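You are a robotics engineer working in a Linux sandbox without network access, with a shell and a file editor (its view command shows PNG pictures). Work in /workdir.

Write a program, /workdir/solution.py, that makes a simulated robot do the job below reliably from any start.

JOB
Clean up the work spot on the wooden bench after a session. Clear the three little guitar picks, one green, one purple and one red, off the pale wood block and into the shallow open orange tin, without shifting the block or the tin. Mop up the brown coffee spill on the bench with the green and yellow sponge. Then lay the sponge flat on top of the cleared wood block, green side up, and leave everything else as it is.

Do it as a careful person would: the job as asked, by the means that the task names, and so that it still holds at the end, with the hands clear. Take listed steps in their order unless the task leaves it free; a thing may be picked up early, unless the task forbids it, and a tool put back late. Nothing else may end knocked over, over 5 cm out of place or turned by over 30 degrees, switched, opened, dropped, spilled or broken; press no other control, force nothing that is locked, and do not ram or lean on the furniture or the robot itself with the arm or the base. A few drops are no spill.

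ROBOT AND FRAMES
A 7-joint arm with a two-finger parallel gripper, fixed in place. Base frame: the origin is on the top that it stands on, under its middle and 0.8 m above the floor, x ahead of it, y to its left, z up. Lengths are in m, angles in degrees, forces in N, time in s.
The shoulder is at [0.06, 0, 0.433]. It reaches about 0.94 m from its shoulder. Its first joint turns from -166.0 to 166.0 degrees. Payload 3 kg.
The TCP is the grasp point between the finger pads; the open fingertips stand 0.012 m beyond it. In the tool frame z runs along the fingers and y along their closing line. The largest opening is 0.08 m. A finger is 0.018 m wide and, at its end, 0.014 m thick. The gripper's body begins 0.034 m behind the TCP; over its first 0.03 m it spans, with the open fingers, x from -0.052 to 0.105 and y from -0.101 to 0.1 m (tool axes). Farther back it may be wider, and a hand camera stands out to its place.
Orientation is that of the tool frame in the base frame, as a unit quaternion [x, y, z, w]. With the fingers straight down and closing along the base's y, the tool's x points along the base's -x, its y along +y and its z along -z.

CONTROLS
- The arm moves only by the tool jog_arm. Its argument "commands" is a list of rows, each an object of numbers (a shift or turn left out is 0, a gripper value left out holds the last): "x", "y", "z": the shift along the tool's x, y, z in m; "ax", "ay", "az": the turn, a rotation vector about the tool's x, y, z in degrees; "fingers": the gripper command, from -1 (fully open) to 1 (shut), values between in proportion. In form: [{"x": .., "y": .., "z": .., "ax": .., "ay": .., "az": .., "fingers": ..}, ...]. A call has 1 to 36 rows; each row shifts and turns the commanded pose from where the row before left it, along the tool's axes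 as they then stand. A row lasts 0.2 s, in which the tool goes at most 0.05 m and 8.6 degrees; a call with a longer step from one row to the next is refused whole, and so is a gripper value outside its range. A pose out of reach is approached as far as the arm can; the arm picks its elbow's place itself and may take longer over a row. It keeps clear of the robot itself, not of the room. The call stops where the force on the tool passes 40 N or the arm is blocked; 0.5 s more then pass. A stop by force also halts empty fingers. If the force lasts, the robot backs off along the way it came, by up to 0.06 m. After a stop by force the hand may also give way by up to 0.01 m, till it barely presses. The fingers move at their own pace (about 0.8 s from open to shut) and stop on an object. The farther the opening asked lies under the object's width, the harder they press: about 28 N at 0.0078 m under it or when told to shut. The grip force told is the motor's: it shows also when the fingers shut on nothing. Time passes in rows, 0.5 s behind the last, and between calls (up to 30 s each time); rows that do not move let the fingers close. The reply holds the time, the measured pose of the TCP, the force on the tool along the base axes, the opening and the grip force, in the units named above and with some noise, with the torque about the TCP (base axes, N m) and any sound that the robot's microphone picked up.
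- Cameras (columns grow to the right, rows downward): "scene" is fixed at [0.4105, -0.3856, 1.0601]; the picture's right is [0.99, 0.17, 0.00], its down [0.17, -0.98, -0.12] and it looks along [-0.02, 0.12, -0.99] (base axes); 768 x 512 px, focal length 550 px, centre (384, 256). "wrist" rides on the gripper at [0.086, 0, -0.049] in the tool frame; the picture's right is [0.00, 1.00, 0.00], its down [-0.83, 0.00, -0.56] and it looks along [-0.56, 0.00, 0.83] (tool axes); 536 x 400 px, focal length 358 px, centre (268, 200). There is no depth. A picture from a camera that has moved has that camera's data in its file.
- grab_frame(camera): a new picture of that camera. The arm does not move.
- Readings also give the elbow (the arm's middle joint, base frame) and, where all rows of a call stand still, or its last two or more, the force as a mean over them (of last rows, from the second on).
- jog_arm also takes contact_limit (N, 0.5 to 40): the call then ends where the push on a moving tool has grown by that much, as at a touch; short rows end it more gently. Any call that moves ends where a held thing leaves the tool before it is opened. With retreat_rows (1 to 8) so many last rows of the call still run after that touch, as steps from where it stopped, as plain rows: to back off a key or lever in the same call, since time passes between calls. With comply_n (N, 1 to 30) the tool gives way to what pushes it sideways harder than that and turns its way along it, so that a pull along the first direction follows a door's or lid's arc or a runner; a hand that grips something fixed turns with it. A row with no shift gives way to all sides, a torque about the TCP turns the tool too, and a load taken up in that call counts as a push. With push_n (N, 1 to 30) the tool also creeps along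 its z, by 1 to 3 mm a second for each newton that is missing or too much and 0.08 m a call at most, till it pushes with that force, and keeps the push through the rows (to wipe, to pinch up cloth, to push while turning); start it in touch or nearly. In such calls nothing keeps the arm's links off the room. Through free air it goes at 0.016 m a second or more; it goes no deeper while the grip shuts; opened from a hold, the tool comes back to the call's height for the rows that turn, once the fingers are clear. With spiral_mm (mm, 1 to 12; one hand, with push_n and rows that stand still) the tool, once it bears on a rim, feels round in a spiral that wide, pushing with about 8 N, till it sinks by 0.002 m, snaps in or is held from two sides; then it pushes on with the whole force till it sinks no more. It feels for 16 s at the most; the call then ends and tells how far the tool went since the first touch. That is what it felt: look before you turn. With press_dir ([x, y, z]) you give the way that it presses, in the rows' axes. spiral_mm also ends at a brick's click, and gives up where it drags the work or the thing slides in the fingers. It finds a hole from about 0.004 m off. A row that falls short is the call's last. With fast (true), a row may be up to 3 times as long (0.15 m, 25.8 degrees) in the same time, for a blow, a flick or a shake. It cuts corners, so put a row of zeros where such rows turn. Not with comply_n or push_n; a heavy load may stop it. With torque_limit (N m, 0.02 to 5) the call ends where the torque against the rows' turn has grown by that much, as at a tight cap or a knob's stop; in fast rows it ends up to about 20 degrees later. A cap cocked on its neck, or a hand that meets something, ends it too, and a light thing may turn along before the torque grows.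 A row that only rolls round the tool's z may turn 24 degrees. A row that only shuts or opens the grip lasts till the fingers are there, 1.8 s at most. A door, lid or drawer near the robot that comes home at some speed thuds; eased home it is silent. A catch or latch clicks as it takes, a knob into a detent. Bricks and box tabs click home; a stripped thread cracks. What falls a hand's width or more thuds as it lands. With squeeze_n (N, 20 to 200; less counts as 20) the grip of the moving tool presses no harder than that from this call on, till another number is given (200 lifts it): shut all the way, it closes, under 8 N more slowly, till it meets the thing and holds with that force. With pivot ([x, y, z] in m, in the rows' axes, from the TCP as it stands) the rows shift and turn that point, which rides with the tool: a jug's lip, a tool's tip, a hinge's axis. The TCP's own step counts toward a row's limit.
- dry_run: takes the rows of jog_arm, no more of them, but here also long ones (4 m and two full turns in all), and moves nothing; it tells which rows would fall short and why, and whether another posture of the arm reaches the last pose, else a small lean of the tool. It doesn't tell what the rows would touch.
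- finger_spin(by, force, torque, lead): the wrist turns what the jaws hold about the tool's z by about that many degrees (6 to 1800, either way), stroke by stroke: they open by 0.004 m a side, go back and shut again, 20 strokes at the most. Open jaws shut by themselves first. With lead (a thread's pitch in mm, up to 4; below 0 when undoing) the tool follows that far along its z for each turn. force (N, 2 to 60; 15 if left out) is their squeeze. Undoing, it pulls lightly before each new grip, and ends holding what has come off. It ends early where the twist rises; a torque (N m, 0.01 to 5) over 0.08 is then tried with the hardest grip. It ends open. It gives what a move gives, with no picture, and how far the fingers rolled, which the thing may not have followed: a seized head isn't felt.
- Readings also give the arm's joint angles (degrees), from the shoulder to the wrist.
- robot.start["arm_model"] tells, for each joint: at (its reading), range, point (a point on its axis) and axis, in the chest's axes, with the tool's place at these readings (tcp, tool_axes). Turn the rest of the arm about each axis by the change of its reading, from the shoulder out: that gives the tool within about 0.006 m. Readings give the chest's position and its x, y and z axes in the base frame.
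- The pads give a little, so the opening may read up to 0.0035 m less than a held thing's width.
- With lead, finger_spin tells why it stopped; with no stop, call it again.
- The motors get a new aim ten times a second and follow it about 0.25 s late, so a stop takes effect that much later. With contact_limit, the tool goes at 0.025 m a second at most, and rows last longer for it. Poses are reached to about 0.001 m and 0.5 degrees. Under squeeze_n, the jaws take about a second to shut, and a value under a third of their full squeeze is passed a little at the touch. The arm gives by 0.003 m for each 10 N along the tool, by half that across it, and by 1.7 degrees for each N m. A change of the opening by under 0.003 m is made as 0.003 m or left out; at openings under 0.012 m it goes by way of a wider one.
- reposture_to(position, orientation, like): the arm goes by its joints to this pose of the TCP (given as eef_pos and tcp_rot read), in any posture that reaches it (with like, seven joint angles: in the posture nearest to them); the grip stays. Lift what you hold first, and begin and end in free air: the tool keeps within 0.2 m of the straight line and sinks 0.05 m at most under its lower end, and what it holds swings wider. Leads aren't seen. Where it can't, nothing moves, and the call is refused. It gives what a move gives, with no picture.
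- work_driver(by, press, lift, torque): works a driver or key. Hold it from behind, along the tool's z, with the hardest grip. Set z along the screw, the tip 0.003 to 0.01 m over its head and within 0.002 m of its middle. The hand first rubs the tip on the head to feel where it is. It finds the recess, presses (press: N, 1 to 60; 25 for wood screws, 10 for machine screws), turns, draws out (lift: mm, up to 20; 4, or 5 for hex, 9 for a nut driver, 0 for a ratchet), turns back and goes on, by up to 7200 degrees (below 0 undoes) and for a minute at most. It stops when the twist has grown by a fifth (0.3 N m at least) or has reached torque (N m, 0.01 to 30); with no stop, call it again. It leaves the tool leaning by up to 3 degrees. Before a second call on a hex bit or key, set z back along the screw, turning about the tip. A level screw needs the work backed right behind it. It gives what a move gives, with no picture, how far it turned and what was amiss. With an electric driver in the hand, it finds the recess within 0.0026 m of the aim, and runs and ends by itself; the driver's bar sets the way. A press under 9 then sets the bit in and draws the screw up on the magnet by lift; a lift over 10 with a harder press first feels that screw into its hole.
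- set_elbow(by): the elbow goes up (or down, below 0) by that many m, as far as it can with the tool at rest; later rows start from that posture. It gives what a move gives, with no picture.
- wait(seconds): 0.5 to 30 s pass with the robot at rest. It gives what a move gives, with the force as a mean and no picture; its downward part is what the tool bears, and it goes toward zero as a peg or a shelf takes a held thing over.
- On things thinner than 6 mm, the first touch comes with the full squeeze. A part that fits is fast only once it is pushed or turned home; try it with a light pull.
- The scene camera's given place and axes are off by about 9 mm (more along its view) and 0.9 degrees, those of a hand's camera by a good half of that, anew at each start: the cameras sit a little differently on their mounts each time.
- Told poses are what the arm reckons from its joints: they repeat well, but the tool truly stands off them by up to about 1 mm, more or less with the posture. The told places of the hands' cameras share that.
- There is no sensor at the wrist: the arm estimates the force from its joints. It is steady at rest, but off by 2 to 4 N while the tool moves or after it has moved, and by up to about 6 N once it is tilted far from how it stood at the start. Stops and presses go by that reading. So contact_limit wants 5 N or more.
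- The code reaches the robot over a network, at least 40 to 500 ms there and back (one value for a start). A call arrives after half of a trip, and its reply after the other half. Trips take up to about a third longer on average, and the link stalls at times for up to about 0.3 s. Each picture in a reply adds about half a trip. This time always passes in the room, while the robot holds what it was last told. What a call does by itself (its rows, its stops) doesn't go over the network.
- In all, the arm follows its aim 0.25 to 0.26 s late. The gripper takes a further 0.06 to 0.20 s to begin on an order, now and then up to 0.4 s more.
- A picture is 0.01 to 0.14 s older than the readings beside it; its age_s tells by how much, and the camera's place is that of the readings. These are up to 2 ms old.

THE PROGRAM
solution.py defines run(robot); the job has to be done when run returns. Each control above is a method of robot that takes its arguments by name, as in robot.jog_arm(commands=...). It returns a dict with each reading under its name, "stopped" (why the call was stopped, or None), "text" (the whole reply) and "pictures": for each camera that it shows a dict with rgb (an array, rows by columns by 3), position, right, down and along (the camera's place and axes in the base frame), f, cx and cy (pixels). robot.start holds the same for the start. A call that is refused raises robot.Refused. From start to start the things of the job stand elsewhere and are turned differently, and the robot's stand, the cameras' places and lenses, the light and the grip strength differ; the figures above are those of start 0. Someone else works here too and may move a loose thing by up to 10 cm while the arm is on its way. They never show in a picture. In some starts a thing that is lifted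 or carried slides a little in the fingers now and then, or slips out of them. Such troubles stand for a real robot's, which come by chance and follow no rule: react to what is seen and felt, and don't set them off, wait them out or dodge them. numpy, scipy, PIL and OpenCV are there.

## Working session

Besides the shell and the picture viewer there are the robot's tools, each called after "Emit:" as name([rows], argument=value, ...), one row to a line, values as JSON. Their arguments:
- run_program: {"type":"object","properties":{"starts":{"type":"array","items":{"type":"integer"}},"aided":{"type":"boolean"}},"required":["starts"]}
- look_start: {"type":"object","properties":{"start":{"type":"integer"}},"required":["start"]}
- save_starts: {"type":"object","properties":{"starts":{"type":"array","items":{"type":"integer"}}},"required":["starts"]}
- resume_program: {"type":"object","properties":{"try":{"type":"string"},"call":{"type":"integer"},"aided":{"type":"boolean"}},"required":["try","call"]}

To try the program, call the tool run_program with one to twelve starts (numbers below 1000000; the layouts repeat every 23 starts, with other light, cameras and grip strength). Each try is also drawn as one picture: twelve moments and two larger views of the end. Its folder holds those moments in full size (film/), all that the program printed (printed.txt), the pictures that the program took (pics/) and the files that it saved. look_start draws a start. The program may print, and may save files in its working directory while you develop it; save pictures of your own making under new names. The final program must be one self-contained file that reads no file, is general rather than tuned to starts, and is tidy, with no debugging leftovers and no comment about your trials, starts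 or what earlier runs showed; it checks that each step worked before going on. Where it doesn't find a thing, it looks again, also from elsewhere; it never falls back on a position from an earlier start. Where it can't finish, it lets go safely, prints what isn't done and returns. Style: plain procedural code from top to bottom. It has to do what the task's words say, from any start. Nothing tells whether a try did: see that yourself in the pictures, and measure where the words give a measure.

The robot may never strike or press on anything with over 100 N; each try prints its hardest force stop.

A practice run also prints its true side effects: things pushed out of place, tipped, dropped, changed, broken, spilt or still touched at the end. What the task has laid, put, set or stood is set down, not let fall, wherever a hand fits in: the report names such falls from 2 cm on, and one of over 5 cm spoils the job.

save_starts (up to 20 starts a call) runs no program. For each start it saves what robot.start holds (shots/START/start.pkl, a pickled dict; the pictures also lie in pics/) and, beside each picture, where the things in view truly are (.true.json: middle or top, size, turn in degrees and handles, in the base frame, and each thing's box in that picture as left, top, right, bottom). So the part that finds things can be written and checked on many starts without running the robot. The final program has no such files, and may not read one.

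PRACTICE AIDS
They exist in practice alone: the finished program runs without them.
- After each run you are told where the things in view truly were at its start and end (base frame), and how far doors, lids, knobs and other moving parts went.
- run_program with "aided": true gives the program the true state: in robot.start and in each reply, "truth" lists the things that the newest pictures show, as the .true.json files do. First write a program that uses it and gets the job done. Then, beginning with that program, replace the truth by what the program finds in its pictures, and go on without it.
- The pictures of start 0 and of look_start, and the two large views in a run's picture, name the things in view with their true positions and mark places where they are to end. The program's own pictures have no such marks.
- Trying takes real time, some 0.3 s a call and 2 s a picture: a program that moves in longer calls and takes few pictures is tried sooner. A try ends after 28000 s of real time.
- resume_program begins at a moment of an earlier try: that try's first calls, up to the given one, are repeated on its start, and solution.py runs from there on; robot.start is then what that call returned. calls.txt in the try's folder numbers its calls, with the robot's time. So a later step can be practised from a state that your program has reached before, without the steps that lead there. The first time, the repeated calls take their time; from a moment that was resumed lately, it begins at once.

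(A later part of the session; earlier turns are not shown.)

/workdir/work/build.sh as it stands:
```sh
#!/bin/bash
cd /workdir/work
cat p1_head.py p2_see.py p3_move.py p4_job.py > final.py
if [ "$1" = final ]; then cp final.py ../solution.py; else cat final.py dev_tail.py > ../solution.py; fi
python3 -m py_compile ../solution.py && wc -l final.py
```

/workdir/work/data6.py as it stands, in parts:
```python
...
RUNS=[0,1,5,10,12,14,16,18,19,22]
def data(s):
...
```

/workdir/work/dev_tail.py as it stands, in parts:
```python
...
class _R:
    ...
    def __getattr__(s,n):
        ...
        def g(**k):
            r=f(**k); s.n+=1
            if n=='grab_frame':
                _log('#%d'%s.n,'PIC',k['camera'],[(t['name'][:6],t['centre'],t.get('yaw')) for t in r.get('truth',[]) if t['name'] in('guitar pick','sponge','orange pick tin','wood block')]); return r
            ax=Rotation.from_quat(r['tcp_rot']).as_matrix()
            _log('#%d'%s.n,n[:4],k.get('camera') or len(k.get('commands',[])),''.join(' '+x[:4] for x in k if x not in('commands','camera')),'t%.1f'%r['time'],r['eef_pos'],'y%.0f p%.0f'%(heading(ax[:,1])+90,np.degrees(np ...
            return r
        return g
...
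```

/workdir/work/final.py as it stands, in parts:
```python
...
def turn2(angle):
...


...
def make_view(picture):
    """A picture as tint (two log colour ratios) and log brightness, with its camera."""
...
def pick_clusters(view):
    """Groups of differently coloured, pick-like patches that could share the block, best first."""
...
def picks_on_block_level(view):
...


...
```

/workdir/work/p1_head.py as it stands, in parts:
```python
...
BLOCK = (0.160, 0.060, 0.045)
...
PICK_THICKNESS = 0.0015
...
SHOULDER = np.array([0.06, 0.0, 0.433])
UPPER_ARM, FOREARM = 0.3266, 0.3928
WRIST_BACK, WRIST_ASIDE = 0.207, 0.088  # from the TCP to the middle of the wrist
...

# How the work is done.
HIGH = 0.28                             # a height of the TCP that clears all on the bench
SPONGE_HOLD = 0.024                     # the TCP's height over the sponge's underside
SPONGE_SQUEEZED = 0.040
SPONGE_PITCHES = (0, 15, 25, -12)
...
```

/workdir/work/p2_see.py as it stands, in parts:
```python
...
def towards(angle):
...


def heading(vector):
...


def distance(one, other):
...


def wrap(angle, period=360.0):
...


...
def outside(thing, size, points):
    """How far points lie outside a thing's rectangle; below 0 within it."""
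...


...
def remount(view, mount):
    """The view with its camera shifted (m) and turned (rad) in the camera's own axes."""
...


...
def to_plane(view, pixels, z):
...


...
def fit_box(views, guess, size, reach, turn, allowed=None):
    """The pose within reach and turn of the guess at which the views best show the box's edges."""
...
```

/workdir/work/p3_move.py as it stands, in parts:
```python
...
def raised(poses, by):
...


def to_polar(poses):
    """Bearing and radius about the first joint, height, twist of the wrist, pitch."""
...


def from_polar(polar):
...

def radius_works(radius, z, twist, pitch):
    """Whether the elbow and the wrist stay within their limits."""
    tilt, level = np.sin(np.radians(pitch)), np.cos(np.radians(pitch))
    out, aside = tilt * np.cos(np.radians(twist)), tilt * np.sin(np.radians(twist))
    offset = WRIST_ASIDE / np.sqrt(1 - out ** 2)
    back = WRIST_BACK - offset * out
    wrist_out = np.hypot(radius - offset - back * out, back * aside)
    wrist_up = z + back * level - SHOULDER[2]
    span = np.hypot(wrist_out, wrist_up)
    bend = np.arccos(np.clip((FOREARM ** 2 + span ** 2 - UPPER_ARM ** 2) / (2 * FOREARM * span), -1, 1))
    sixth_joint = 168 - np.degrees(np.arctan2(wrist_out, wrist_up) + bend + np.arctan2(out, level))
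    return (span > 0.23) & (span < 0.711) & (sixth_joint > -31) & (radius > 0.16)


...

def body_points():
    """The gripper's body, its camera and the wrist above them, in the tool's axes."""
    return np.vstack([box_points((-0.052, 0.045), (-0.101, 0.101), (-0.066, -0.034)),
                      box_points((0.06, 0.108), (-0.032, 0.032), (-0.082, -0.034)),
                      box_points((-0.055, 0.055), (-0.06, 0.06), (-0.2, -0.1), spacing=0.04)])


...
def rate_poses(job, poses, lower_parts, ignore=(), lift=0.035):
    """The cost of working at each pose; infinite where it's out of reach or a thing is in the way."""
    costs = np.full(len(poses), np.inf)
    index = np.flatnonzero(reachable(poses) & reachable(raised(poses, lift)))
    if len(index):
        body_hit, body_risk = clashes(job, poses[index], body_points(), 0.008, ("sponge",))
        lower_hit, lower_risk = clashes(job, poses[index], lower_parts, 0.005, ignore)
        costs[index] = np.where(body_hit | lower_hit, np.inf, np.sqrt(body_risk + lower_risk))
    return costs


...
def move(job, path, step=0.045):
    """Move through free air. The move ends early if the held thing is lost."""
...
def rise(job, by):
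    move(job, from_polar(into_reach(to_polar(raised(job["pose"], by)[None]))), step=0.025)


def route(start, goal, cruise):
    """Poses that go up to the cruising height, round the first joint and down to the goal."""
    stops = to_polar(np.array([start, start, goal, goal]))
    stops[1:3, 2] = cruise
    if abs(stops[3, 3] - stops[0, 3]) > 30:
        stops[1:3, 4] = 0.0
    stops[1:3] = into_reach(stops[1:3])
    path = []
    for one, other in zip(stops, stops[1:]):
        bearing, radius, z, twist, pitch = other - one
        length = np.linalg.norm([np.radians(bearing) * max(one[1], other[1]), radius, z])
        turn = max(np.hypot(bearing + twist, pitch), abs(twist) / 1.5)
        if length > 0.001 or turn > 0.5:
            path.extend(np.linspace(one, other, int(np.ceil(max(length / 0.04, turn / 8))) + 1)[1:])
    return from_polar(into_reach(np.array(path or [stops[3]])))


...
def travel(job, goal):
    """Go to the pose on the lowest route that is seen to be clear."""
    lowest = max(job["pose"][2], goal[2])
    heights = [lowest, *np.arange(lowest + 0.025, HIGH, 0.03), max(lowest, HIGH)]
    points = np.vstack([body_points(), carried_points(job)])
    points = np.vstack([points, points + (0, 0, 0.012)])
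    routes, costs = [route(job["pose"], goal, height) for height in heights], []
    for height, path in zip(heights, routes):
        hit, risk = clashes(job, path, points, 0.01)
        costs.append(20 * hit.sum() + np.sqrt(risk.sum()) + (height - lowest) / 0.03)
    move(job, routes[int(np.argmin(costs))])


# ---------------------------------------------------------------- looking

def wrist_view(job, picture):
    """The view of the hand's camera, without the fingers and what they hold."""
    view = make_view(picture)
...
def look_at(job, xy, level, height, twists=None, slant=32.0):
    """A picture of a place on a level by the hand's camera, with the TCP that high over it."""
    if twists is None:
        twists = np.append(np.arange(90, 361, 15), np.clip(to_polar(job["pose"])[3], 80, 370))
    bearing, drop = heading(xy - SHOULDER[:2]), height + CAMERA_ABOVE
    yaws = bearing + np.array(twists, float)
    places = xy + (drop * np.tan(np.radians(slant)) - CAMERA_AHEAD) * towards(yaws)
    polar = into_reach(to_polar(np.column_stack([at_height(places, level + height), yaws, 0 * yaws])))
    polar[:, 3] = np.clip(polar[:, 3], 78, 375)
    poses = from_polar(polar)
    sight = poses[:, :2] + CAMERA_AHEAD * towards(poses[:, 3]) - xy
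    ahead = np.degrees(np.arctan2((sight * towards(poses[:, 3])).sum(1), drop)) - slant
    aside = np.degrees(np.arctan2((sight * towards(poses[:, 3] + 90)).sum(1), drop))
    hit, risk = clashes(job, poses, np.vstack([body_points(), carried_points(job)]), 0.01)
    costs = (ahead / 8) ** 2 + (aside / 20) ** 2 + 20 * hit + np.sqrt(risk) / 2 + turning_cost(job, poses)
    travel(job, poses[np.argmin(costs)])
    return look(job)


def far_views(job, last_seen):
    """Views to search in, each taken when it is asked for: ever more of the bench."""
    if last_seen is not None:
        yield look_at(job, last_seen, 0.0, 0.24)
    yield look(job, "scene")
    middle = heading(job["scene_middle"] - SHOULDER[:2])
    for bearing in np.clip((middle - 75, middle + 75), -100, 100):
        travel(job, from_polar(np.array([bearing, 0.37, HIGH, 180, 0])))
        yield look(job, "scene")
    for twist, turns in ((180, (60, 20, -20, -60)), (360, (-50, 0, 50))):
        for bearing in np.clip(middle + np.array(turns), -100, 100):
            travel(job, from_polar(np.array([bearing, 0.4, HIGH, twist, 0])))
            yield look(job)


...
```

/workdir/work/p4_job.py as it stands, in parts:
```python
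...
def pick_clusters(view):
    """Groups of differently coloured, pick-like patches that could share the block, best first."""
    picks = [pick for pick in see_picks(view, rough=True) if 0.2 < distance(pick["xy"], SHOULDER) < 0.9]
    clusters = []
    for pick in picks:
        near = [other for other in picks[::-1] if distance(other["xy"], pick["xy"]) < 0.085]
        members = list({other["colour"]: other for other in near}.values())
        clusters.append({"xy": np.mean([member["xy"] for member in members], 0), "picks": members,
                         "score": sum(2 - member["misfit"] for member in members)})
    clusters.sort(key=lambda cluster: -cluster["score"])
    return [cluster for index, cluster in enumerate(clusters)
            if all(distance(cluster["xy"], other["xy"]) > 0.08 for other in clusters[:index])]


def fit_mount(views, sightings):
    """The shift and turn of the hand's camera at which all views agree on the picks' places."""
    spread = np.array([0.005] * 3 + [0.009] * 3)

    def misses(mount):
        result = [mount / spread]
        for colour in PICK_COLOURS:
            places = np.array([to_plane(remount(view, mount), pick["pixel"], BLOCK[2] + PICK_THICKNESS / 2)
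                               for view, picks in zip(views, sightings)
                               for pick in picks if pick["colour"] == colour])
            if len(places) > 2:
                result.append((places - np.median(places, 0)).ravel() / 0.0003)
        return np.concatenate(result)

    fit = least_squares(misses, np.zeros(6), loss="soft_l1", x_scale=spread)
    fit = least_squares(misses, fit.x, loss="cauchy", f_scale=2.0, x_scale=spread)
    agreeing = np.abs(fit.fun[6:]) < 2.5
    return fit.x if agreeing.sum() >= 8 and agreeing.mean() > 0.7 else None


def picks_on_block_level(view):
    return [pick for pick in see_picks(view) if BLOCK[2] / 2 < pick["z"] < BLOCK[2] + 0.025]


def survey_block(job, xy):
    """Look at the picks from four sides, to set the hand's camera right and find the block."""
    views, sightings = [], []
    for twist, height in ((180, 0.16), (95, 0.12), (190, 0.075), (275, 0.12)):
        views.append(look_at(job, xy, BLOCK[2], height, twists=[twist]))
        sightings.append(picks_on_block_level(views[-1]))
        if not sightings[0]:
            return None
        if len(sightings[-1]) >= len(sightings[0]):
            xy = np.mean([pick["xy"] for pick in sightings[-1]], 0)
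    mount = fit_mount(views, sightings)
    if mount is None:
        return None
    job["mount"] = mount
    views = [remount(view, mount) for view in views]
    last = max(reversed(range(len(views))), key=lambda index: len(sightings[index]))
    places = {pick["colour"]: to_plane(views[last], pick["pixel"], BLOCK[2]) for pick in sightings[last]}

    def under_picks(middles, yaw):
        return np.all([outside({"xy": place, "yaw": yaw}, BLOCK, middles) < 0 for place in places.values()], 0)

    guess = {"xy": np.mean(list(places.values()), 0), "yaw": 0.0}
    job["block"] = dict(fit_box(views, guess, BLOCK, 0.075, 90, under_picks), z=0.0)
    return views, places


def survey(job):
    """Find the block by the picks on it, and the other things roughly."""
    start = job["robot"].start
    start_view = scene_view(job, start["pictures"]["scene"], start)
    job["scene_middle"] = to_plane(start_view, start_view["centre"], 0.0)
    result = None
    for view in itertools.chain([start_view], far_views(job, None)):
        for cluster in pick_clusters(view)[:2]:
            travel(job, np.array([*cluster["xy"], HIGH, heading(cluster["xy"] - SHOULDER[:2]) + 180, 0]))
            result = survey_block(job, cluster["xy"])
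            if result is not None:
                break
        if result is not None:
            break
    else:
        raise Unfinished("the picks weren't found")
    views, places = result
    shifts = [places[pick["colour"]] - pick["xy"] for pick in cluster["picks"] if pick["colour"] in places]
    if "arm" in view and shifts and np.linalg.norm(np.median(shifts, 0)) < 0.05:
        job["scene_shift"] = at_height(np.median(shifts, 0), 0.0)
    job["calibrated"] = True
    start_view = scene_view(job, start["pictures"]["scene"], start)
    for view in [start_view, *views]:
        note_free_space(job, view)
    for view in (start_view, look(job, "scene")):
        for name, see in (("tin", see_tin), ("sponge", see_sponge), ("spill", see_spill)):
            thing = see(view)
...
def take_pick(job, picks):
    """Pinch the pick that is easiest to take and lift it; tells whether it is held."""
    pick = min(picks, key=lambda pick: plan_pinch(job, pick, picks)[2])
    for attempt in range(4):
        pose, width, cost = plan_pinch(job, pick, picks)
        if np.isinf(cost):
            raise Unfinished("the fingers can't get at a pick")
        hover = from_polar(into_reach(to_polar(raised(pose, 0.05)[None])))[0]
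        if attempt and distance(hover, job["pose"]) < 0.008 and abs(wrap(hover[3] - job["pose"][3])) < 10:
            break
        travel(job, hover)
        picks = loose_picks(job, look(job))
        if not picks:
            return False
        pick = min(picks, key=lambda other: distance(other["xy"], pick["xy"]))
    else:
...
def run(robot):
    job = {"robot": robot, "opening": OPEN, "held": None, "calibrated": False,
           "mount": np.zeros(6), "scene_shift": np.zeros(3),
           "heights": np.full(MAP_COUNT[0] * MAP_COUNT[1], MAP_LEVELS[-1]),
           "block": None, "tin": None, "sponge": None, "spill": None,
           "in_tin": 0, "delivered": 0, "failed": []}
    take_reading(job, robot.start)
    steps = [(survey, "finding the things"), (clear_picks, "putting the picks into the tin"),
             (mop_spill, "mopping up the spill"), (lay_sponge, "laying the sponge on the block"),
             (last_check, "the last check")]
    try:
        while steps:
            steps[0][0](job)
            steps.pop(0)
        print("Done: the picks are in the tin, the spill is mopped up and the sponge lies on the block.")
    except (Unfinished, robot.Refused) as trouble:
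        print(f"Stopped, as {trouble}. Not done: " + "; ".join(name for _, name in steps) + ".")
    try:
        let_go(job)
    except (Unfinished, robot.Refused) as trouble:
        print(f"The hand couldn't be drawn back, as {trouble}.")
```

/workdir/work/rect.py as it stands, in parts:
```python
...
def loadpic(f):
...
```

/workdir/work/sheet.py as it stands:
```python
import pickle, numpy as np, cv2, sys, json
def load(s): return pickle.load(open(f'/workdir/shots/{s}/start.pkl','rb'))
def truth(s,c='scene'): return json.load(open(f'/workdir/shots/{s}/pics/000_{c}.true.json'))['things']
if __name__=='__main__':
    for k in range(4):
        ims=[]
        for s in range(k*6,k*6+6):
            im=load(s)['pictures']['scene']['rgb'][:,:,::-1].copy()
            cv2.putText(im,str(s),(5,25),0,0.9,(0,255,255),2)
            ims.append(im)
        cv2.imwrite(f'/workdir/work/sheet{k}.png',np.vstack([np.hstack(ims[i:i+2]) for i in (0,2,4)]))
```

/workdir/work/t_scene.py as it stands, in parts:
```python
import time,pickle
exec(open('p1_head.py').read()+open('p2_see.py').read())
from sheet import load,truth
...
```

```bash
cd /workdir/work
python3 - <<'EOF'
import re
def sub(fn,old,new,cnt=1):
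    s=open(fn).read(); assert s.count(old)>=1,(fn,old); 
    if cnt: assert s.count(old)==cnt,(old,s.count(old))
    open(fn,'w').write(s.replace(old,new))
sub('p1_head.py','''
# How the work is done.
''','''
# The shelf that runs along the back of the bench.
SHELF_DISTANCE, SHELF_HEIGHT = 0.39, 0.43   # from the arm's first joint, and over the bench

# How the work is done.
''')
sub('p1_head.py','''HIGH = 0.28                             # a height of the TCP that clears all on the bench
''','''HIGH = 0.28                             # a height of the TCP that clears all on the bench
DRAWN_IN = 0.31                         # a radius at which the arm can turn freely
''')
s=open('p3_move.py').read()
a=s.index('def radius_works'); b=s.index('def body_points')
s=s[:a]+'''def radius_works(job, bearing, radius, z, twist, pitch):
    """Whether the elbow and the wrist stay within their limits, and clear of the shelf."""
    tilt, level = np.sin(np.radians(pitch)), np.cos(np.radians(pitch))
    out, aside = tilt * np.cos(np.radians(twist)), tilt * np.sin(np.radians(twist))
    offset = WRIST_ASIDE / np.sqrt(1 - out ** 2)
    back = WRIST_BACK - offset * out
    wrist_out = np.hypot(radius - offset - back * out, back * aside)
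    wrist_up = z + back * level - SHOULDER[2]
    span = np.hypot(wrist_out, wrist_up)
    bend = (FOREARM ** 2 + span ** 2 - UPPER_ARM ** 2) / (2 * FOREARM * span)
    slope = np.arctan2(wrist_out, wrist_up) + np.arccos(np.clip(bend, -1, 1))
    sixth_joint = 168 - np.degrees(slope + np.arctan2(out, level))
    works = (span > 0.23) & (span < 0.711) & (sixth_joint > -31) & (radius > 0.16)
    if job["along_bench"] is None:
        return works
    # The last joint's housing stands over the hand, and the forearm ends to the left of the wrist.
    along, across = np.moveaxis(towards(bearing - job["along_bench"]), -1, 0)
    sideways = np.maximum(np.abs((radius - WRIST_BACK * out) * across),
                          np.abs(wrist_out * across + 0.09 * along))
    return works & ((sideways + 0.06 < SHELF_DISTANCE) | (z + WRIST_BACK + 0.1 < SHELF_HEIGHT))


def reachable(job, poses):
    bearing, radius, z, twist, pitch = np.moveaxis(to_polar(poses), -1, 0)
    lean_aside = np.abs(pitch * np.sin(np.radians(twist)))
    return (radius_works(job, bearing, radius, z, twist, pitch) & (twist > 75) & (twist < 378)
            & (lean_aside <= np.interp(radius, (0.3, 0.45), (13, 30))))


def into_reach(job, polar):
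    """Polar poses, each moved in or out as little as it takes to be reachable."""
    bearing, radius, z, twist, pitch = polar.T[..., None]
    radii = np.hstack([radius, np.tile(np.arange(0.16, 0.9, 0.002), (len(polar), 1))])
    works = radius_works(job, bearing, radii, z, twist, pitch)
    nearest = np.where(works, np.abs(radii - radius), 9).argmin(1)
    return np.column_stack([bearing, radii[np.arange(len(polar)), nearest], z, twist, pitch])


def above(job, pose, by):
    """The reachable pose that is that much higher."""
    return from_polar(into_reach(job, to_polar(raised(pose, by)[None])))[0]


'''+s[b:]
open('p3_move.py','w').write(s)
sub('p3_move.py','reachable(poses) & reachable(raised(poses, lift))','reachable(job, poses) & reachable(job, raised(poses, lift))')
sub('p3_move.py','move(job, from_polar(into_reach(to_polar(raised(job["pose"], by)[None]))), step=0.025)','move(job, [above(job, job["pose"], by)], step=0.025)')
sub('p3_move.py','def route(start, goal, cruise):','def route(job, goal, cruise):')
sub('p3_move.py','np.array([start, start, goal, goal])','np.array([job["pose"], job["pose"], goal, goal])')
sub('p3_move.py','into_reach(stops[1:3])','into_reach(job, stops[1:3])')
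sub('p3_move.py','into_reach(np.array(path','into_reach(job, np.array(path')
sub('p3_move.py','route(job["pose"], goal, height)','route(job, goal, height)')
sub('p3_move.py','into_reach(to_polar(np.column_stack','into_reach(job, to_polar(np.column_stack')
sub('p3_move.py','''

# ---------------------------------------------------------------- looking
''','''

def swing_to(job, bearing, radius, twist=180):
    """Go to a place high over the bench, turning about the first joint at the smaller radius."""
    start = to_polar(job["pose"])
    corner = (start[0], radius) if radius < start[1] else (bearing, start[1])
    for place, turned in ((corner, start[3]), ((bearing, radius), twist)):
        travel(job, from_polar(np.array([*place, HIGH, turned, 0])))


# ---------------------------------------------------------------- looking
''')
sub('p3_move.py','travel(job, from_polar(np.array([bearing, 0.37, HIGH, 180, 0])))','swing_to(job, bearing, DRAWN_IN)')
sub('p3_move.py','travel(job, from_polar(np.array([bearing, 0.4, HIGH, twist, 0])))','swing_to(job, bearing, DRAWN_IN, twist)')
sub('p3_move.py','for twist, turns in ((180, (60, 20, -20, -60)), (360, (-50, 0, 50))):','for twist, turns in ((180, (60, 20, -20, -60)), (360, (-50, 0, 50))):')
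sub('p4_job.py','hover = from_polar(into_reach(to_polar(raised(pose, 0.05)[None])))[0]','hover = above(job, pose, 0.05)')
sub('p4_job.py','''travel(job, np.array([*cluster["xy"], HIGH, heading(cluster["xy"] - SHOULDER[:2]) + 180, 0]))''','''swing_to(job, heading(cluster["xy"] - SHOULDER[:2]), distance(cluster["xy"], SHOULDER))''')
sub('p4_job.py','''"mount": np.zeros(6), "scene_shift": np.zeros(3),''','''"mount": np.zeros(6), "scene_shift": np.zeros(3), "along_bench": None,''')
s=open('p4_job.py').read()
a=s.index('def fit_mount'); b=s.index('def picks_on_block_level')
s=s[:a]+'''def match_picks(picks, others):
    """For each pick the same one among the others, or None; the two views may be a little off."""
    best, best_score = [None] * len(picks), 0.0
    for pick, other in itertools.product(picks, others):
        shift, matches, score = other["xy"] - pick["xy"], [], 0.0
        for one in picks:
            match = min(others, key=lambda near: distance(near["xy"], one["xy"] + shift))
            same = (distance(match["xy"], one["xy"] + shift) < 0.007
                    and abs(wrap(match["yaw"] - one["yaw"])) < 12)
            matches.append(match if same else None)
            score += same * (1 + 0.5 * (match["colour"] == one["colour"]))
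        if score > best_score and np.linalg.norm(shift) < 0.03:
            best, best_score = matches, score
    return best


def fit_mount(views, sightings):
    """The shift and turn of the hand's camera at which all views agree on the picks' places."""
    spread, level = np.array([0.005] * 3 + [0.009] * 3), BLOCK[2] + PICK_THICKNESS / 2
    tracks = list(zip(*(match_picks(max(sightings, key=len), picks) for picks in sightings)))

    def misses(mount):
        result = [[]]
        for track in tracks:
            places = np.array([to_plane(remount(view, mount), pick["pixel"], level)
                               for view, pick in zip(views, track) if pick is not None])
            if len(places) > 2:
                result.append((places - places.mean(0)).ravel() / 0.0003)
        return np.concatenate(result)

    def softened(mount):
        errors = misses(mount)
        return np.concatenate([mount / spread, errors / (1 + errors ** 2) ** 0.25])

    mount = least_squares(softened, np.zeros(6), x_scale=spread).x
    agreeing = np.abs(misses(mount)) < 2.5
    return mount if agreeing.sum() >= 8 and agreeing.mean() > 0.7 else None


'''+s[b:]
open('p4_job.py','w').write(s)
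sub('p4_job.py','''    places = {pick["colour"]: to_plane(views[last], pick["pixel"], BLOCK[2]) for pick in sightings[last]}

    def under_picks(middles, yaw):
        return np.all([outside({"xy": place, "yaw": yaw}, BLOCK, middles) < 0 for place in places.values()], 0)

    guess = {"xy": np.mean(list(places.values()), 0), "yaw": 0.0}
    job["block"] = dict(fit_box(views, guess, BLOCK, 0.075, 90, under_picks), z=0.0)
    return views, places
''','''    picks = [dict(pick, xy=to_plane(views[last], pick["pixel"], BLOCK[2])) for pick in sightings[last]]

    def under_picks(middles, yaw):
        return np.all([outside(dict(pick, yaw=yaw), BLOCK, middles) < 0 for pick in picks], 0)

    guess = {"xy": np.mean([pick["xy"] for pick in picks], 0), "yaw": 0.0}
    job["block"] = dict(fit_box(views, guess, BLOCK, 0.075, 90, under_picks), z=0.0)
    job["along_bench"] = job["block"]["yaw"]
    return views, picks
''')
sub('p4_job.py','''    views, places = result
    shifts = [places[pick["colour"]] - pick["xy"] for pick in cluster["picks"] if pick["colour"] in places]
''','''    views, picks = result
    shifts = [pick["xy"] - glimpse["xy"] for pick in picks for glimpse in cluster["picks"]
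              if pick["colour"] == glimpse["colour"]]
''')
sub('dev_tail.py',"[l for l in r['text'].split('\\n') if 'sound' in l or 'heard' in l] or ''","[l for l in r['text'].split('\\n') if not l.startswith(('time','eef_pos','tcp_rot','force','ft_t','opening','gripper_f','joint','elbow','chest','stop'))] or ''")
EOF
./build.sh; cat t_cal.py; cat data6.py; cat t_scene.py; cat t_plan.py
```

```text
1382 final.py
import time,pickle,os
exec(open('p1_head.py').read()+open('p2_see.py').read())
from data6 import *
LEVEL=BLOCK[2]+PICK_THICKNESS/2
def calibrate(sightings):
    def misses(x):
        out=[x/np.array([.005]*3+[.009]*3)]
        for c in PICK_COLOURS:
            pts=np.array([to_plane(remount(v,x),p['pixel'],LEVEL) for v,P in sightings for p in P if p['colour']==c])
            if len(pts)>1: out.append(((pts-pts.mean(0))/0.0003).ravel())
        return np.concatenate(out)
    r=least_squares(misses,np.zeros(6),loss='soft_l1',x_scale=[.005]*3+[.009]*3)
    return r.x,np.sqrt(np.mean(r.fun[6:]**2))*0.3
for s in RUNS:
    D=data(s)
    S=[]
    for tag,p,t,f in D:
        if tag=='block':
            v=make_view(p); S.append((v,[q for q in see_picks(v) if q['misfit']<0.6]))
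    tp=[x for x in t0 if x['name']=='guitar pick'] if 0 else [x for x in D[0][2] if x['name']=='guitar pick']
    tc=np.array([np.array(x['centre'][:2])+turn2(x['yaw'])@[0,0.00245] for x in tp])
    for use in ([0,1,2,3],[0,1,2],[1,2],[0,1]):
        m,res=calibrate([S[i] for i in use])
        E=[];Z=[];Y=[]
        for v,P in S:
            for q in P:
                xy=to_plane(remount(v,m),q['pixel'],LEVEL); i=np.argmin(np.linalg.norm(tc-xy,axis=1)); E.append(xy-tc[i]); Y.append(wrap(q['yaw']-tp[i]['yaw']))
        E=np.array(E)*1000
        print(s,use,'m',np.round(m[:3]*1000,1),np.round(np.degrees(m[3:]),2),'res %.2f'%res,'err mean',E.mean(0).round(1),'max %.1f'%np.linalg.norm(E,axis=1).max(),'yaw',np.abs(Y).max().round(1))
import json,glob,numpy as np
from rect import loadpic
from sheet import truth
RUNS=[0,1,5,10,12,14,16,18,19,22]
def data(s):
    d=f'/workdir/runs/006_start{s}'
    fs=sorted(f[:-4] for f in glob.glob(d+'/pics/*.png') if not f.split('/')[-1].startswith('000'))
    L=[l.split(' ',2) for l in open(d+'/printed.txt') if l.startswith('PIC')]
    return [(l[1],loadpic(f),json.loads(l[2]),f) for f,l in zip(fs,L)]
import time,pickle
exec(open('p1_head.py').read()+open('p2_see.py').read())
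from sheet import load,truth
from data6 import *
def err(T,n,o):
    t=[t for t in T if t['name']==n]
    if o is None: return 'NONE'+(' (in view)' if t else '')
    if not t: return '?'+str(o['xy'].round(2))
    t=t[0]
    if 'yaw' in t: y=t['yaw']+90
    else:
        C=np.array(t['corners'])[:,:2]; y=heading(max([C[1]-C[0],C[2]-C[1]],key=np.linalg.norm))
    return '%4.1f %3.0fdeg m%.1f z%.0f%s'%(1000*np.linalg.norm(o['xy']-t['centre'][:2]),wrap(o['yaw']-y,180),o['misfit'],o['z']*1000,' cut'*o['cut'])
def sp(v):
    s=see_spill(v); return s and '%.2f %.2f L%d t%s %s'%(*s['xy'],s['length']*1000,s['tint'].round(2),'cut'*s['cut'])
if __name__=='__main__':
  for s in range(40):
    v=make_view(load(s)['pictures']['scene']); T=truth(s)
    print(s,'| sp',err(T,'sponge',see_sponge(v)),'| tin',err(T,'orange pick tin',see_tin(v)),'| spill',sp(v))
import sys,time
exec(open('final.py').read())
from sheet import load,truth
def fake(s):
    st=load(s); T=truth(s)+truth(s,'wrist')+(truth(s+23) if s+23<40 else [])
    g=lambda n:[t for t in T if t['name']==n]
    job={"robot":None,"opening":OPEN,"held":None,"calibrated":True,"mount":np.zeros(6),"scene_shift":np.zeros(3),"heights":np.full(MAP_COUNT[0]*MAP_COUNT[1],MAP_LEVELS[-1]),"block":None,"tin":None,"sponge":None,"spill":None,"in_tin":0,"delivered":0,"failed":[]}
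    take_reading(job,st)
    b=g('wood block')[0]; job['block']={'xy':np.array(b['centre'][:2]),'yaw':b['yaw'],'z':0.}
    if g('orange pick tin'): t=g('orange pick tin')[0]; job['tin']={'xy':np.array(t['centre'][:2]),'yaw':t['yaw']+90,'z':0.}
    t=g('sponge')[0]; C=np.array(t['corners'])[:,:2]; job['sponge']={'xy':np.array(t['centre'][:2]),'yaw':heading(max([C[1]-C[0],C[2]-C[1]],key=np.linalg.norm)),'z':0.}
    picks=[{'xy':np.array(x['centre'][:2])+turn2(x['yaw'])@[0,0.00245],'yaw':x['yaw'],'z':BLOCK[2],'misfit':.2,'colour':str(i)} for i,x in enumerate(g('guitar pick')[:3])]
    for k in (s,s+23):
        if k>=40: continue
        job['scene_shift']=np.zeros(3); v=scene_view(job,load(k)['pictures']['scene'],load(k))
        o=see_tin(v); n='tin'
        if o is None or job['tin'] is None: o=see_sponge(v); n='sponge'
        job['scene_shift']=at_height(job[n]['xy']-o['xy'],0); v=scene_view(job,load(k)['pictures']['scene'],load(k)); note_free_space(job,v)
        job['spill']=job['spill'] or see_spill(v)
    return job,picks
def P(p): q=to_polar(p); return 'r%.3f z%.3f tw%.0f p%.0f'%tuple(q[1:])
if __name__=='__main__':
  for s in map(int,sys.argv[1:]) if sys.argv[1:] else range(23):
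    job,picks=fake(s); t0=time.time(); job['pose']=from_polar(np.array([0,.4,.2,200,0.]))
    o='%2d '%s+' '.join('%.1f'%plan_pinch(job,p,picks)[2] for p in picks)
    if job['tin']:
        job['held']={'name':'pick','points':at_height(PICK_OUTLINE,FINGERTIP)}; job['opening']=.021
        try: o+=' | rel '+P(plan_release(job,[]))
        except Unfinished as e: o+=' | '+str(e)
        job['held']=None
    t1=time.time()
    spill=job['spill']; stain=box_points(*zip(spill["outline"].min(0), spill["outline"].max(0)), spacing=0.004); stain = stain[outside_outline(spill["outline"], stain) < 0.002]
    W={p:plan_wipe(job,stain,p) for p in SPONGE_PITCHES}
    o+=' | wipe '+' '.join('%.1f'%w[1] for w in W.values())+' lay '+''.join('y' if np.isfinite(plan_grasp(job,on_block(job),{p:0})[1]) else 'n' for p in SPONGE_PITCHES)
    c={p:w[1]+abs(p)/12 for p,w in W.items()}; c={p:x for p,x in c.items() if x<min(c.values())+3}
    g=plan_grasp(job,job['sponge'],c)
    if np.isfinite(g[1]): o+=' | grasp '+P(g[0])+' %.1f'%g[1]+' W '+P(W[int(g[0][4])][0][0])
    elif job['tin']:
        try: d=plan_drag(job,c); o+=' | drag '+P(d[0])+' -> '+P(d[1])
        except Unfinished as e: o+=' | '+str(e)
    print(o,'%.0f+%.0fs'%(t1-t0,time.time()-t1),flush=True)
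```

```bash
cd /workdir/work; sed -i 's/"failed":\[\]}/"failed":[],"along_bench":None}/; s/^    if g(.orange pick tin.): t=/    job["along_bench"]=b["yaw"]\n&/' t_plan.py
cat > t_cal.py <<'EOF'
exec(open('final.py').read())
from data6 import *
from sheet import load
LEVEL=BLOCK[2]+PICK_THICKNESS/2
def test(name,pics,tp):
    V=[make_view(p) for p in pics]; S=[picks_on_block_level(v) for v in V]
    m=fit_mount(V,S)
    if m is None: print(name,'NONE',[len(x) for x in S]); return
    tc=np.array([np.array(x['centre'][:2])+turn2(x['yaw'])@[0,0.00245] for x in tp]);E=[]
    for v,P in zip(V,S):
        for q in P:
            xy=to_plane(remount(v,m),q['pixel'],LEVEL); i=np.argmin(np.linalg.norm(tc-xy,axis=1)); E.append(xy-tc[i])
    E=np.array(E)*1000
    print(name,[len(x) for x in S],'m',np.round(m[:3]*1000,1),np.round(np.degrees(m[3:]),2),'err',E.mean(0).round(1),'max %.1f'%np.linalg.norm(E,axis=1).max())
for s in RUNS:
    D=data(s); test(s,[p for tag,p,t,f in D if tag=='block'],[x for x in D[0][2] if x['name']=='guitar pick'])
test(8,[loadpic('../runs/008_start8/pics/%s_wrist'%n) for n in('004','006','010','013')],[x for x in truth(8) if x['name']=='guitar pick'])
for s in range(40):
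    T=truth(s)+truth(s,'wrist')+truth(s+23 if s<17 else s-23 if s>22 else s); b=[t for t in T if t['name']=='wood block'][0]
    print(s,[('OK' if distance(c['xy'],b['centre'])<.08 else str(c['xy'].round(2)),len(c['picks']),round(c['score'],1)) for c in pick_clusters(make_view(load(s)['pictures']['scene']))[:3]])
EOF
python3 t_cal.py
```

```text
0 [3, 3, 3, 3] m [1.2 1.3 1.1] [-0.43  0.23 -0.25] err [ 0.1 -0.2] max 0.9
1 [3, 3, 3, 3] m [-1.5  3.3 -1.9] [ 0.35 -0.42  0.07] err [0.2 0.4] max 1.0
5 [3, 3, 3, 3] m [1.5 3.9 0.4] [-0.06  0.27  0.05] err [ 0.7 -0.1] max 1.6
10 [3, 3, 3, 3] m [0.9 3.7 8.2] [-0.53  0.2  -0.15] err [ 0.9 -1.2] max 2.2
12 [3, 3, 3, 3] m [-1.4  1.2 -2.2] [-0.16  0.17  0.17] err [-0.6  0.9] max 1.7
14 [3, 3, 3, 3] m [-2.4  0.6  3.5] [0.18 0.17 0.02] err [1.3 0.1] max 1.9
16 [3, 3, 3, 3] m [0.7 0.2 4.6] [ 0.5   0.05 -0.19] err [-0.4  0.5] max 1.2
18 [3, 3, 3, 3] m [ 0.2 -0.6 -2.2] [-0.05 -0.06 -0.03] err [0.4 0. ] max 0.9
19 [3, 3, 3, 3] m [ 2.2 -8.4 -5.6] [-0.31 -0.1  -0.07] err [ 0.4 -0.1] max 2.0
22 [3, 3, 3, 3] m [ 0.1 -1.9  6.3] [0.01 0.4  0.  ] err [ 0.2 -0.6] max 1.1
8 [3, 3, 3, 3] m [-1.2 -3.1  4.1] [-0.63  0.07  0.12] err [0.9 0.9] max 1.6
0 [('OK', 3, np.float64(4.6)), ('[ 0.63 -0.37]', 1, np.float64(1.2)), ('[ 0.88 -0.32]', 1, np.float64(0.8))]
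1 [('OK', 3, np.float64(4.4)), ('[0.65 0.14]', 1, np.float64(0.7))]
2 [('OK', 3, np.float64(5.0)), ('[0.53 0.5 ]', 1, np.float64(1.1)), ('[0.9  0.14]', 1, np.float64(0.9))]
3 [('OK', 3, np.float64(5.0)), ('[0.26 0.86]', 1, np.float64(0.6)), ('[0.41 0.82]', 1, np.float64(0.5))]
4 [('OK', 3, np.float64(4.6)), ('[0.23 0.49]', 1, np.float64(0.9)), ('[0.69 0.18]', 1, np.float64(0.9))]
5 [('OK', 3, np.float64(5.0)), ('[0.45 0.65]', 1, np.float64(1.0))]
6 [('OK', 3, np.float64(4.6)), ('[0.22 0.51]', 2, np.float64(1.6)), ('[-0.04  0.57]', 1, np.float64(1.0))]
7 [('OK', 3, np.float64(4.7)), ('[0.88 0.08]', 1, np.float64(0.9)), ('[ 0.56 -0.34]', 1, np.float64(0.7))]
8 [('OK', 3, np.float64(5.2)), ('[ 0.52 -0.12]', 1, np.float64(0.5))]
9 [('OK', 3, np.float64(4.9)), ('[0.74 0.11]', 1, np.float64(1.0)), ('[0.26 0.42]', 1, np.float64(0.9))]
10 [('OK', 3, np.float64(5.1)), ('[ 0.26 -0.16]', 1, np.float64(0.8)), ('[0.53 0.23]', 1, np.float64(0.7))]
11 [('OK', 3, np.float64(4.7)), ('[0.47 0.52]', 1, np.float64(1.0)), ('[-0.1  0.4]', 1, np.float64(0.6))]
12 [('OK', 3, np.float64(4.9)), ('[ 0.02 -0.23]', 1, np.float64(0.7))]
13 [('OK', 3, np.float64(4.8)), ('[0.24 0.47]', 1, np.float64(1.0)), ('[0.61 0.15]', 1, np.float64(0.9))]
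14 [('OK', 3, np.float64(4.5)), ('[0.7  0.14]', 1, np.float64(1.1)), ('[0.62 0.45]', 1, np.float64(0.9))]
15 [('OK', 3, np.float64(4.7)), ('[0.91 0.19]', 1, np.float64(0.8)), ('[0.33 0.28]', 1, np.float64(0.6))]
16 [('OK', 3, np.float64(4.8)), ('[ 0.57 -0.36]', 1, np.float64(0.9)), ('[ 0.48 -0.61]', 1, np.float64(0.7))]
17 [('OK', 3, np.float64(4.6)), ('[ 0.47 -0.49]', 1, np.float64(1.1)), ('[0.3  0.09]', 1, np.float64(0.5))]
18 [('OK', 3, np.float64(4.9)), ('[0.45 0.48]', 1, np.float64(0.8)), ('[0.35 0.47]', 1, np.float64(0.8))]
19 [('OK', 3, np.float64(4.5)), ('[0.21 0.45]', 1, np.float64(0.6)), ('[0.62 0.13]', 1, np.float64(0.6))]
20 [('OK', 3, np.float64(4.5)), ('[0.63 0.56]', 1, np.float64(0.5))]
21 [('OK', 3, np.float64(4.6)), ('[0.66 0.14]', 1, np.float64(0.7)), ('[ 0.69 -0.05]', 1, np.float64(0.6))]
22 [('OK', 3, np.float64(4.7)), ('[0.79 0.1 ]', 1, np.float64(0.6)), ('[0.92 0.21]', 1, np.float64(0.5))]
23 [('OK', 3, np.float64(4.6)), ('[0.59 0.14]', 1, np.float64(0.7))]
24 [('OK', 3, np.float64(4.9)), ('[0.48 0.33]', 1, np.float64(0.7))]
25 [('OK', 3, np.float64(4.8)), ('[-0.27  0.26]', 1, np.float64(1.0)), ('[0.52 0.48]', 1, np.float64(0.9))]
26 [('OK', 3, np.float64(4.9)), ('[0.44 0.62]', 1, np.float64(0.9)), ('[-0.1   0.55]', 1, np.float64(0.6))]
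27 [('OK', 3, np.float64(4.7)), ('[0.53 0.01]', 1, np.float64(0.6)), ('[0.66 0.17]', 1, np.float64(0.5))]
28 [('OK', 3, np.float64(4.9))]
29 [('OK', 3, np.float64(5.0)), ('[0.86 0.3 ]', 1, np.float64(1.0)), ('[0.71 0.14]', 1, np.float64(0.7))]
30 [('OK', 3, np.float64(5.1)), ('[0.72 0.32]', 1, np.float64(0.8)), ('[0.87 0.12]', 1, np.float64(0.7))]
31 [('OK', 3, np.float64(5.1)), ('[0.77 0.08]', 1, np.float64(1.0)), ('[0.56 0.28]', 1, np.float64(0.4))]
32 [('OK', 3, np.float64(4.4)), ('[0.74 0.1 ]', 1, np.float64(1.1)), ('[ 0.44 -0.45]', 1, np.float64(0.9))]
33 [('OK', 2, np.float64(3.3)), ('[ 0.48 -0.15]', 1, np.float64(0.8)), ('[ 0.26 -0.43]', 1, np.float64(0.6))]
34 [('OK', 3, np.float64(4.8)), ('[0.31 0.51]', 1, np.float64(0.8))]
35 [('OK', 3, np.float64(4.7)), ('[ 0.02 -0.25]', 1, np.float64(1.1)), ('[0.46 0.  ]', 1, np.float64(1.1))]
36 [('OK', 3, np.float64(5.1)), ('[0.65 0.14]', 1, np.float64(1.2)), ('[0.24 0.46]', 1, np.float64(0.6))]
37 [('OK', 3, np.float64(4.4)), ('[0.67 0.13]', 1, np.float64(0.9))]
38 [('OK', 3, np.float64(5.0))]
39 [('OK', 3, np.float64(4.7)), ('[ 0.83 -0.05]', 1, np.float64(0.6)), ('[ 0.5  -0.07]', 1, np.float64(0.5))]
```

```bash
cd /workdir/work; cat > ed.py <<'EOF'
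def sub(fn,old,new,cnt=1):
    s=open(fn).read(); assert s.count(old)>=1,(fn,old)
    if cnt: assert s.count(old)==cnt,(old,s.count(old))
    open(fn,'w').write(s.replace(old,new))
def between(fn,a,b,new):
    s=open(fn).read(); i=s.index(a); j=s.index(b,i+1); open(fn,'w').write(s[:i]+new+s[j:])
EOF
python3 - <<'EOF'
from ed import *
sub('p4_job.py','''    return [cluster for index, cluster in enumerate(clusters)
            if all(distance(cluster["xy"], other["xy"]) > 0.08 for other in clusters[:index])]''','''    return [cluster for index, cluster in enumerate(clusters) if cluster["score"] > 2.3
            and all(distance(cluster["xy"], other["xy"]) > 0.08 for other in clusters[:index])]''')
EOF
./build.sh; timeout 500 python3 t_plan.py 2 4 9 18 1
```

```text
1382 final.py
 2 2.3 2.4 0.7 | rel r0.514 z0.018 tw189 p0 | wipe 0.2 0.3 0.3 0.2 lay yyyy | drag r0.791 z0.039 tw301 p15 -> r0.722 z0.039 tw302 p15 1+5s
 4 0.4 3.2 1.3 | rel r0.350 z0.018 tw224 p0 | wipe 8.9 5.0 6.3 6.9 lay yyyy | grasp r0.597 z0.024 tw198 p15 21.2 W r0.249 z0.020 tw239 p15 0+2s
 9 0.6 2.5 0.5 | rel r0.395 z0.018 tw180 p0 | wipe 0.1 0.1 0.1 0.4 lay yyyy | grasp r0.643 z0.024 tw237 p0 0.3 W r0.313 z0.020 tw198 p0 0+3s
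18 0.6 2.4 0.4 | rel r0.283 z0.021 tw362 p-12 | wipe inf 37.6 7.0 0.4 lay yyyy | grasp r0.551 z0.024 tw201 p-12 3.4 W r0.214 z0.020 tw376 p-12 0+1s
 1 0.5 1.2 0.7 | rel r0.361 z0.018 tw261 p0 | wipe 3.7 0.1 0.1 0.4 lay yyyy | grasp r0.665 z0.024 tw167 p15 1.5 W r0.248 z0.020 tw162 p15 0+2s
```

Emit:
run_program(starts=[8], aided=true)

```text
start 8: the program ran to its end; ended at 198 s after 113 calls; force stops 0; side effects: none; picture: runs/011_start8/film.png
truly, at the start (base frame, m): guitar pick middle [0.526, 0.078, 0.046], turned 0.0 degrees; orange pick tin middle [0.544, 0.181, 0.01], turned 0.0 degrees; guitar pick middle [0.576, 0.078, 0.046], turned 0.0 degrees; guitar pick middle [0.636, 0.093, 0.046], turned 145.0 degrees; sponge middle [0.54, -0.085, 0.016]; wood block middle [0.576, 0.08, 0.023], turned 0.0 degrees
truly, at the end (base frame, m): guitar pick middle [0.547, 0.177, 0.006], turned 23.0 degrees; orange pick tin middle [0.544, 0.181, 0.01], turned 0.0 degrees; guitar pick middle [0.541, 0.157, 0.005], turned -24.0 degrees; guitar pick middle [0.547, 0.2, 0.005], turned 158.0 degrees; sponge middle [0.574, 0.08, 0.061]; wood block middle [0.575, 0.08, 0.023], turned 0.0 degrees; backup drive erase key middle [0.535, 0.282, 0.053], slid to -0.0 (shut 0.0, open 0.002); backup drive copy key middle [0.465, 0.282, 0.053], slid to -0.0 (shut 0.0, open 0.002); backup drive middle [0.5, 0.34, 0.025], turned 0.0 degrees; egg shaker middle [0.766, 0.1, 0.02], turned 30.0 degrees; rechargeable cell middle [0.339, 0.111, 0.006], turned 0.0 degrees; rechargeable cell middle [0.303, 0.111, 0.006], turned 0.0 degrees; metronome middle [0.856, 0.243, 0.11], turned 0.0 degrees; rechargeable cell middle [0.267, 0.111, 0.006], turned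 0.0 degrees; rechargeable cell middle [0.231, 0.111, 0.006], turned 0.0 degrees; backup drive cord middle [0.542, 0.523, 0.034]
truly, parts that move: backup drive copy key slides from 0 (shut) to 2 (open) mm: -0 at the start, -0 to -0 on the way, -0 at the end; backup drive erase key slides from 0 (shut) to 2 (open) mm: -0 at the start, -0 to -0 on the way, -0 at the end; cell tester test key slides from 0 (shut) to 2 (open) mm: -0 at the start, -0 to -0 on the way, -0 at the end; metronome release switch turns from -7 (shut) to 7 (open) degrees: -7 at the start, -7 to -7 on the way, -7 at the end; metronome pendulum turns from -32 (shut) to 32 (open) degrees: -0 at the start, -0 to -0 on the way, -0 at the end
Done: the picks are in the tin, the spill is mopped up and the sponge lies on the block.
t 198.2 cpu 22
```

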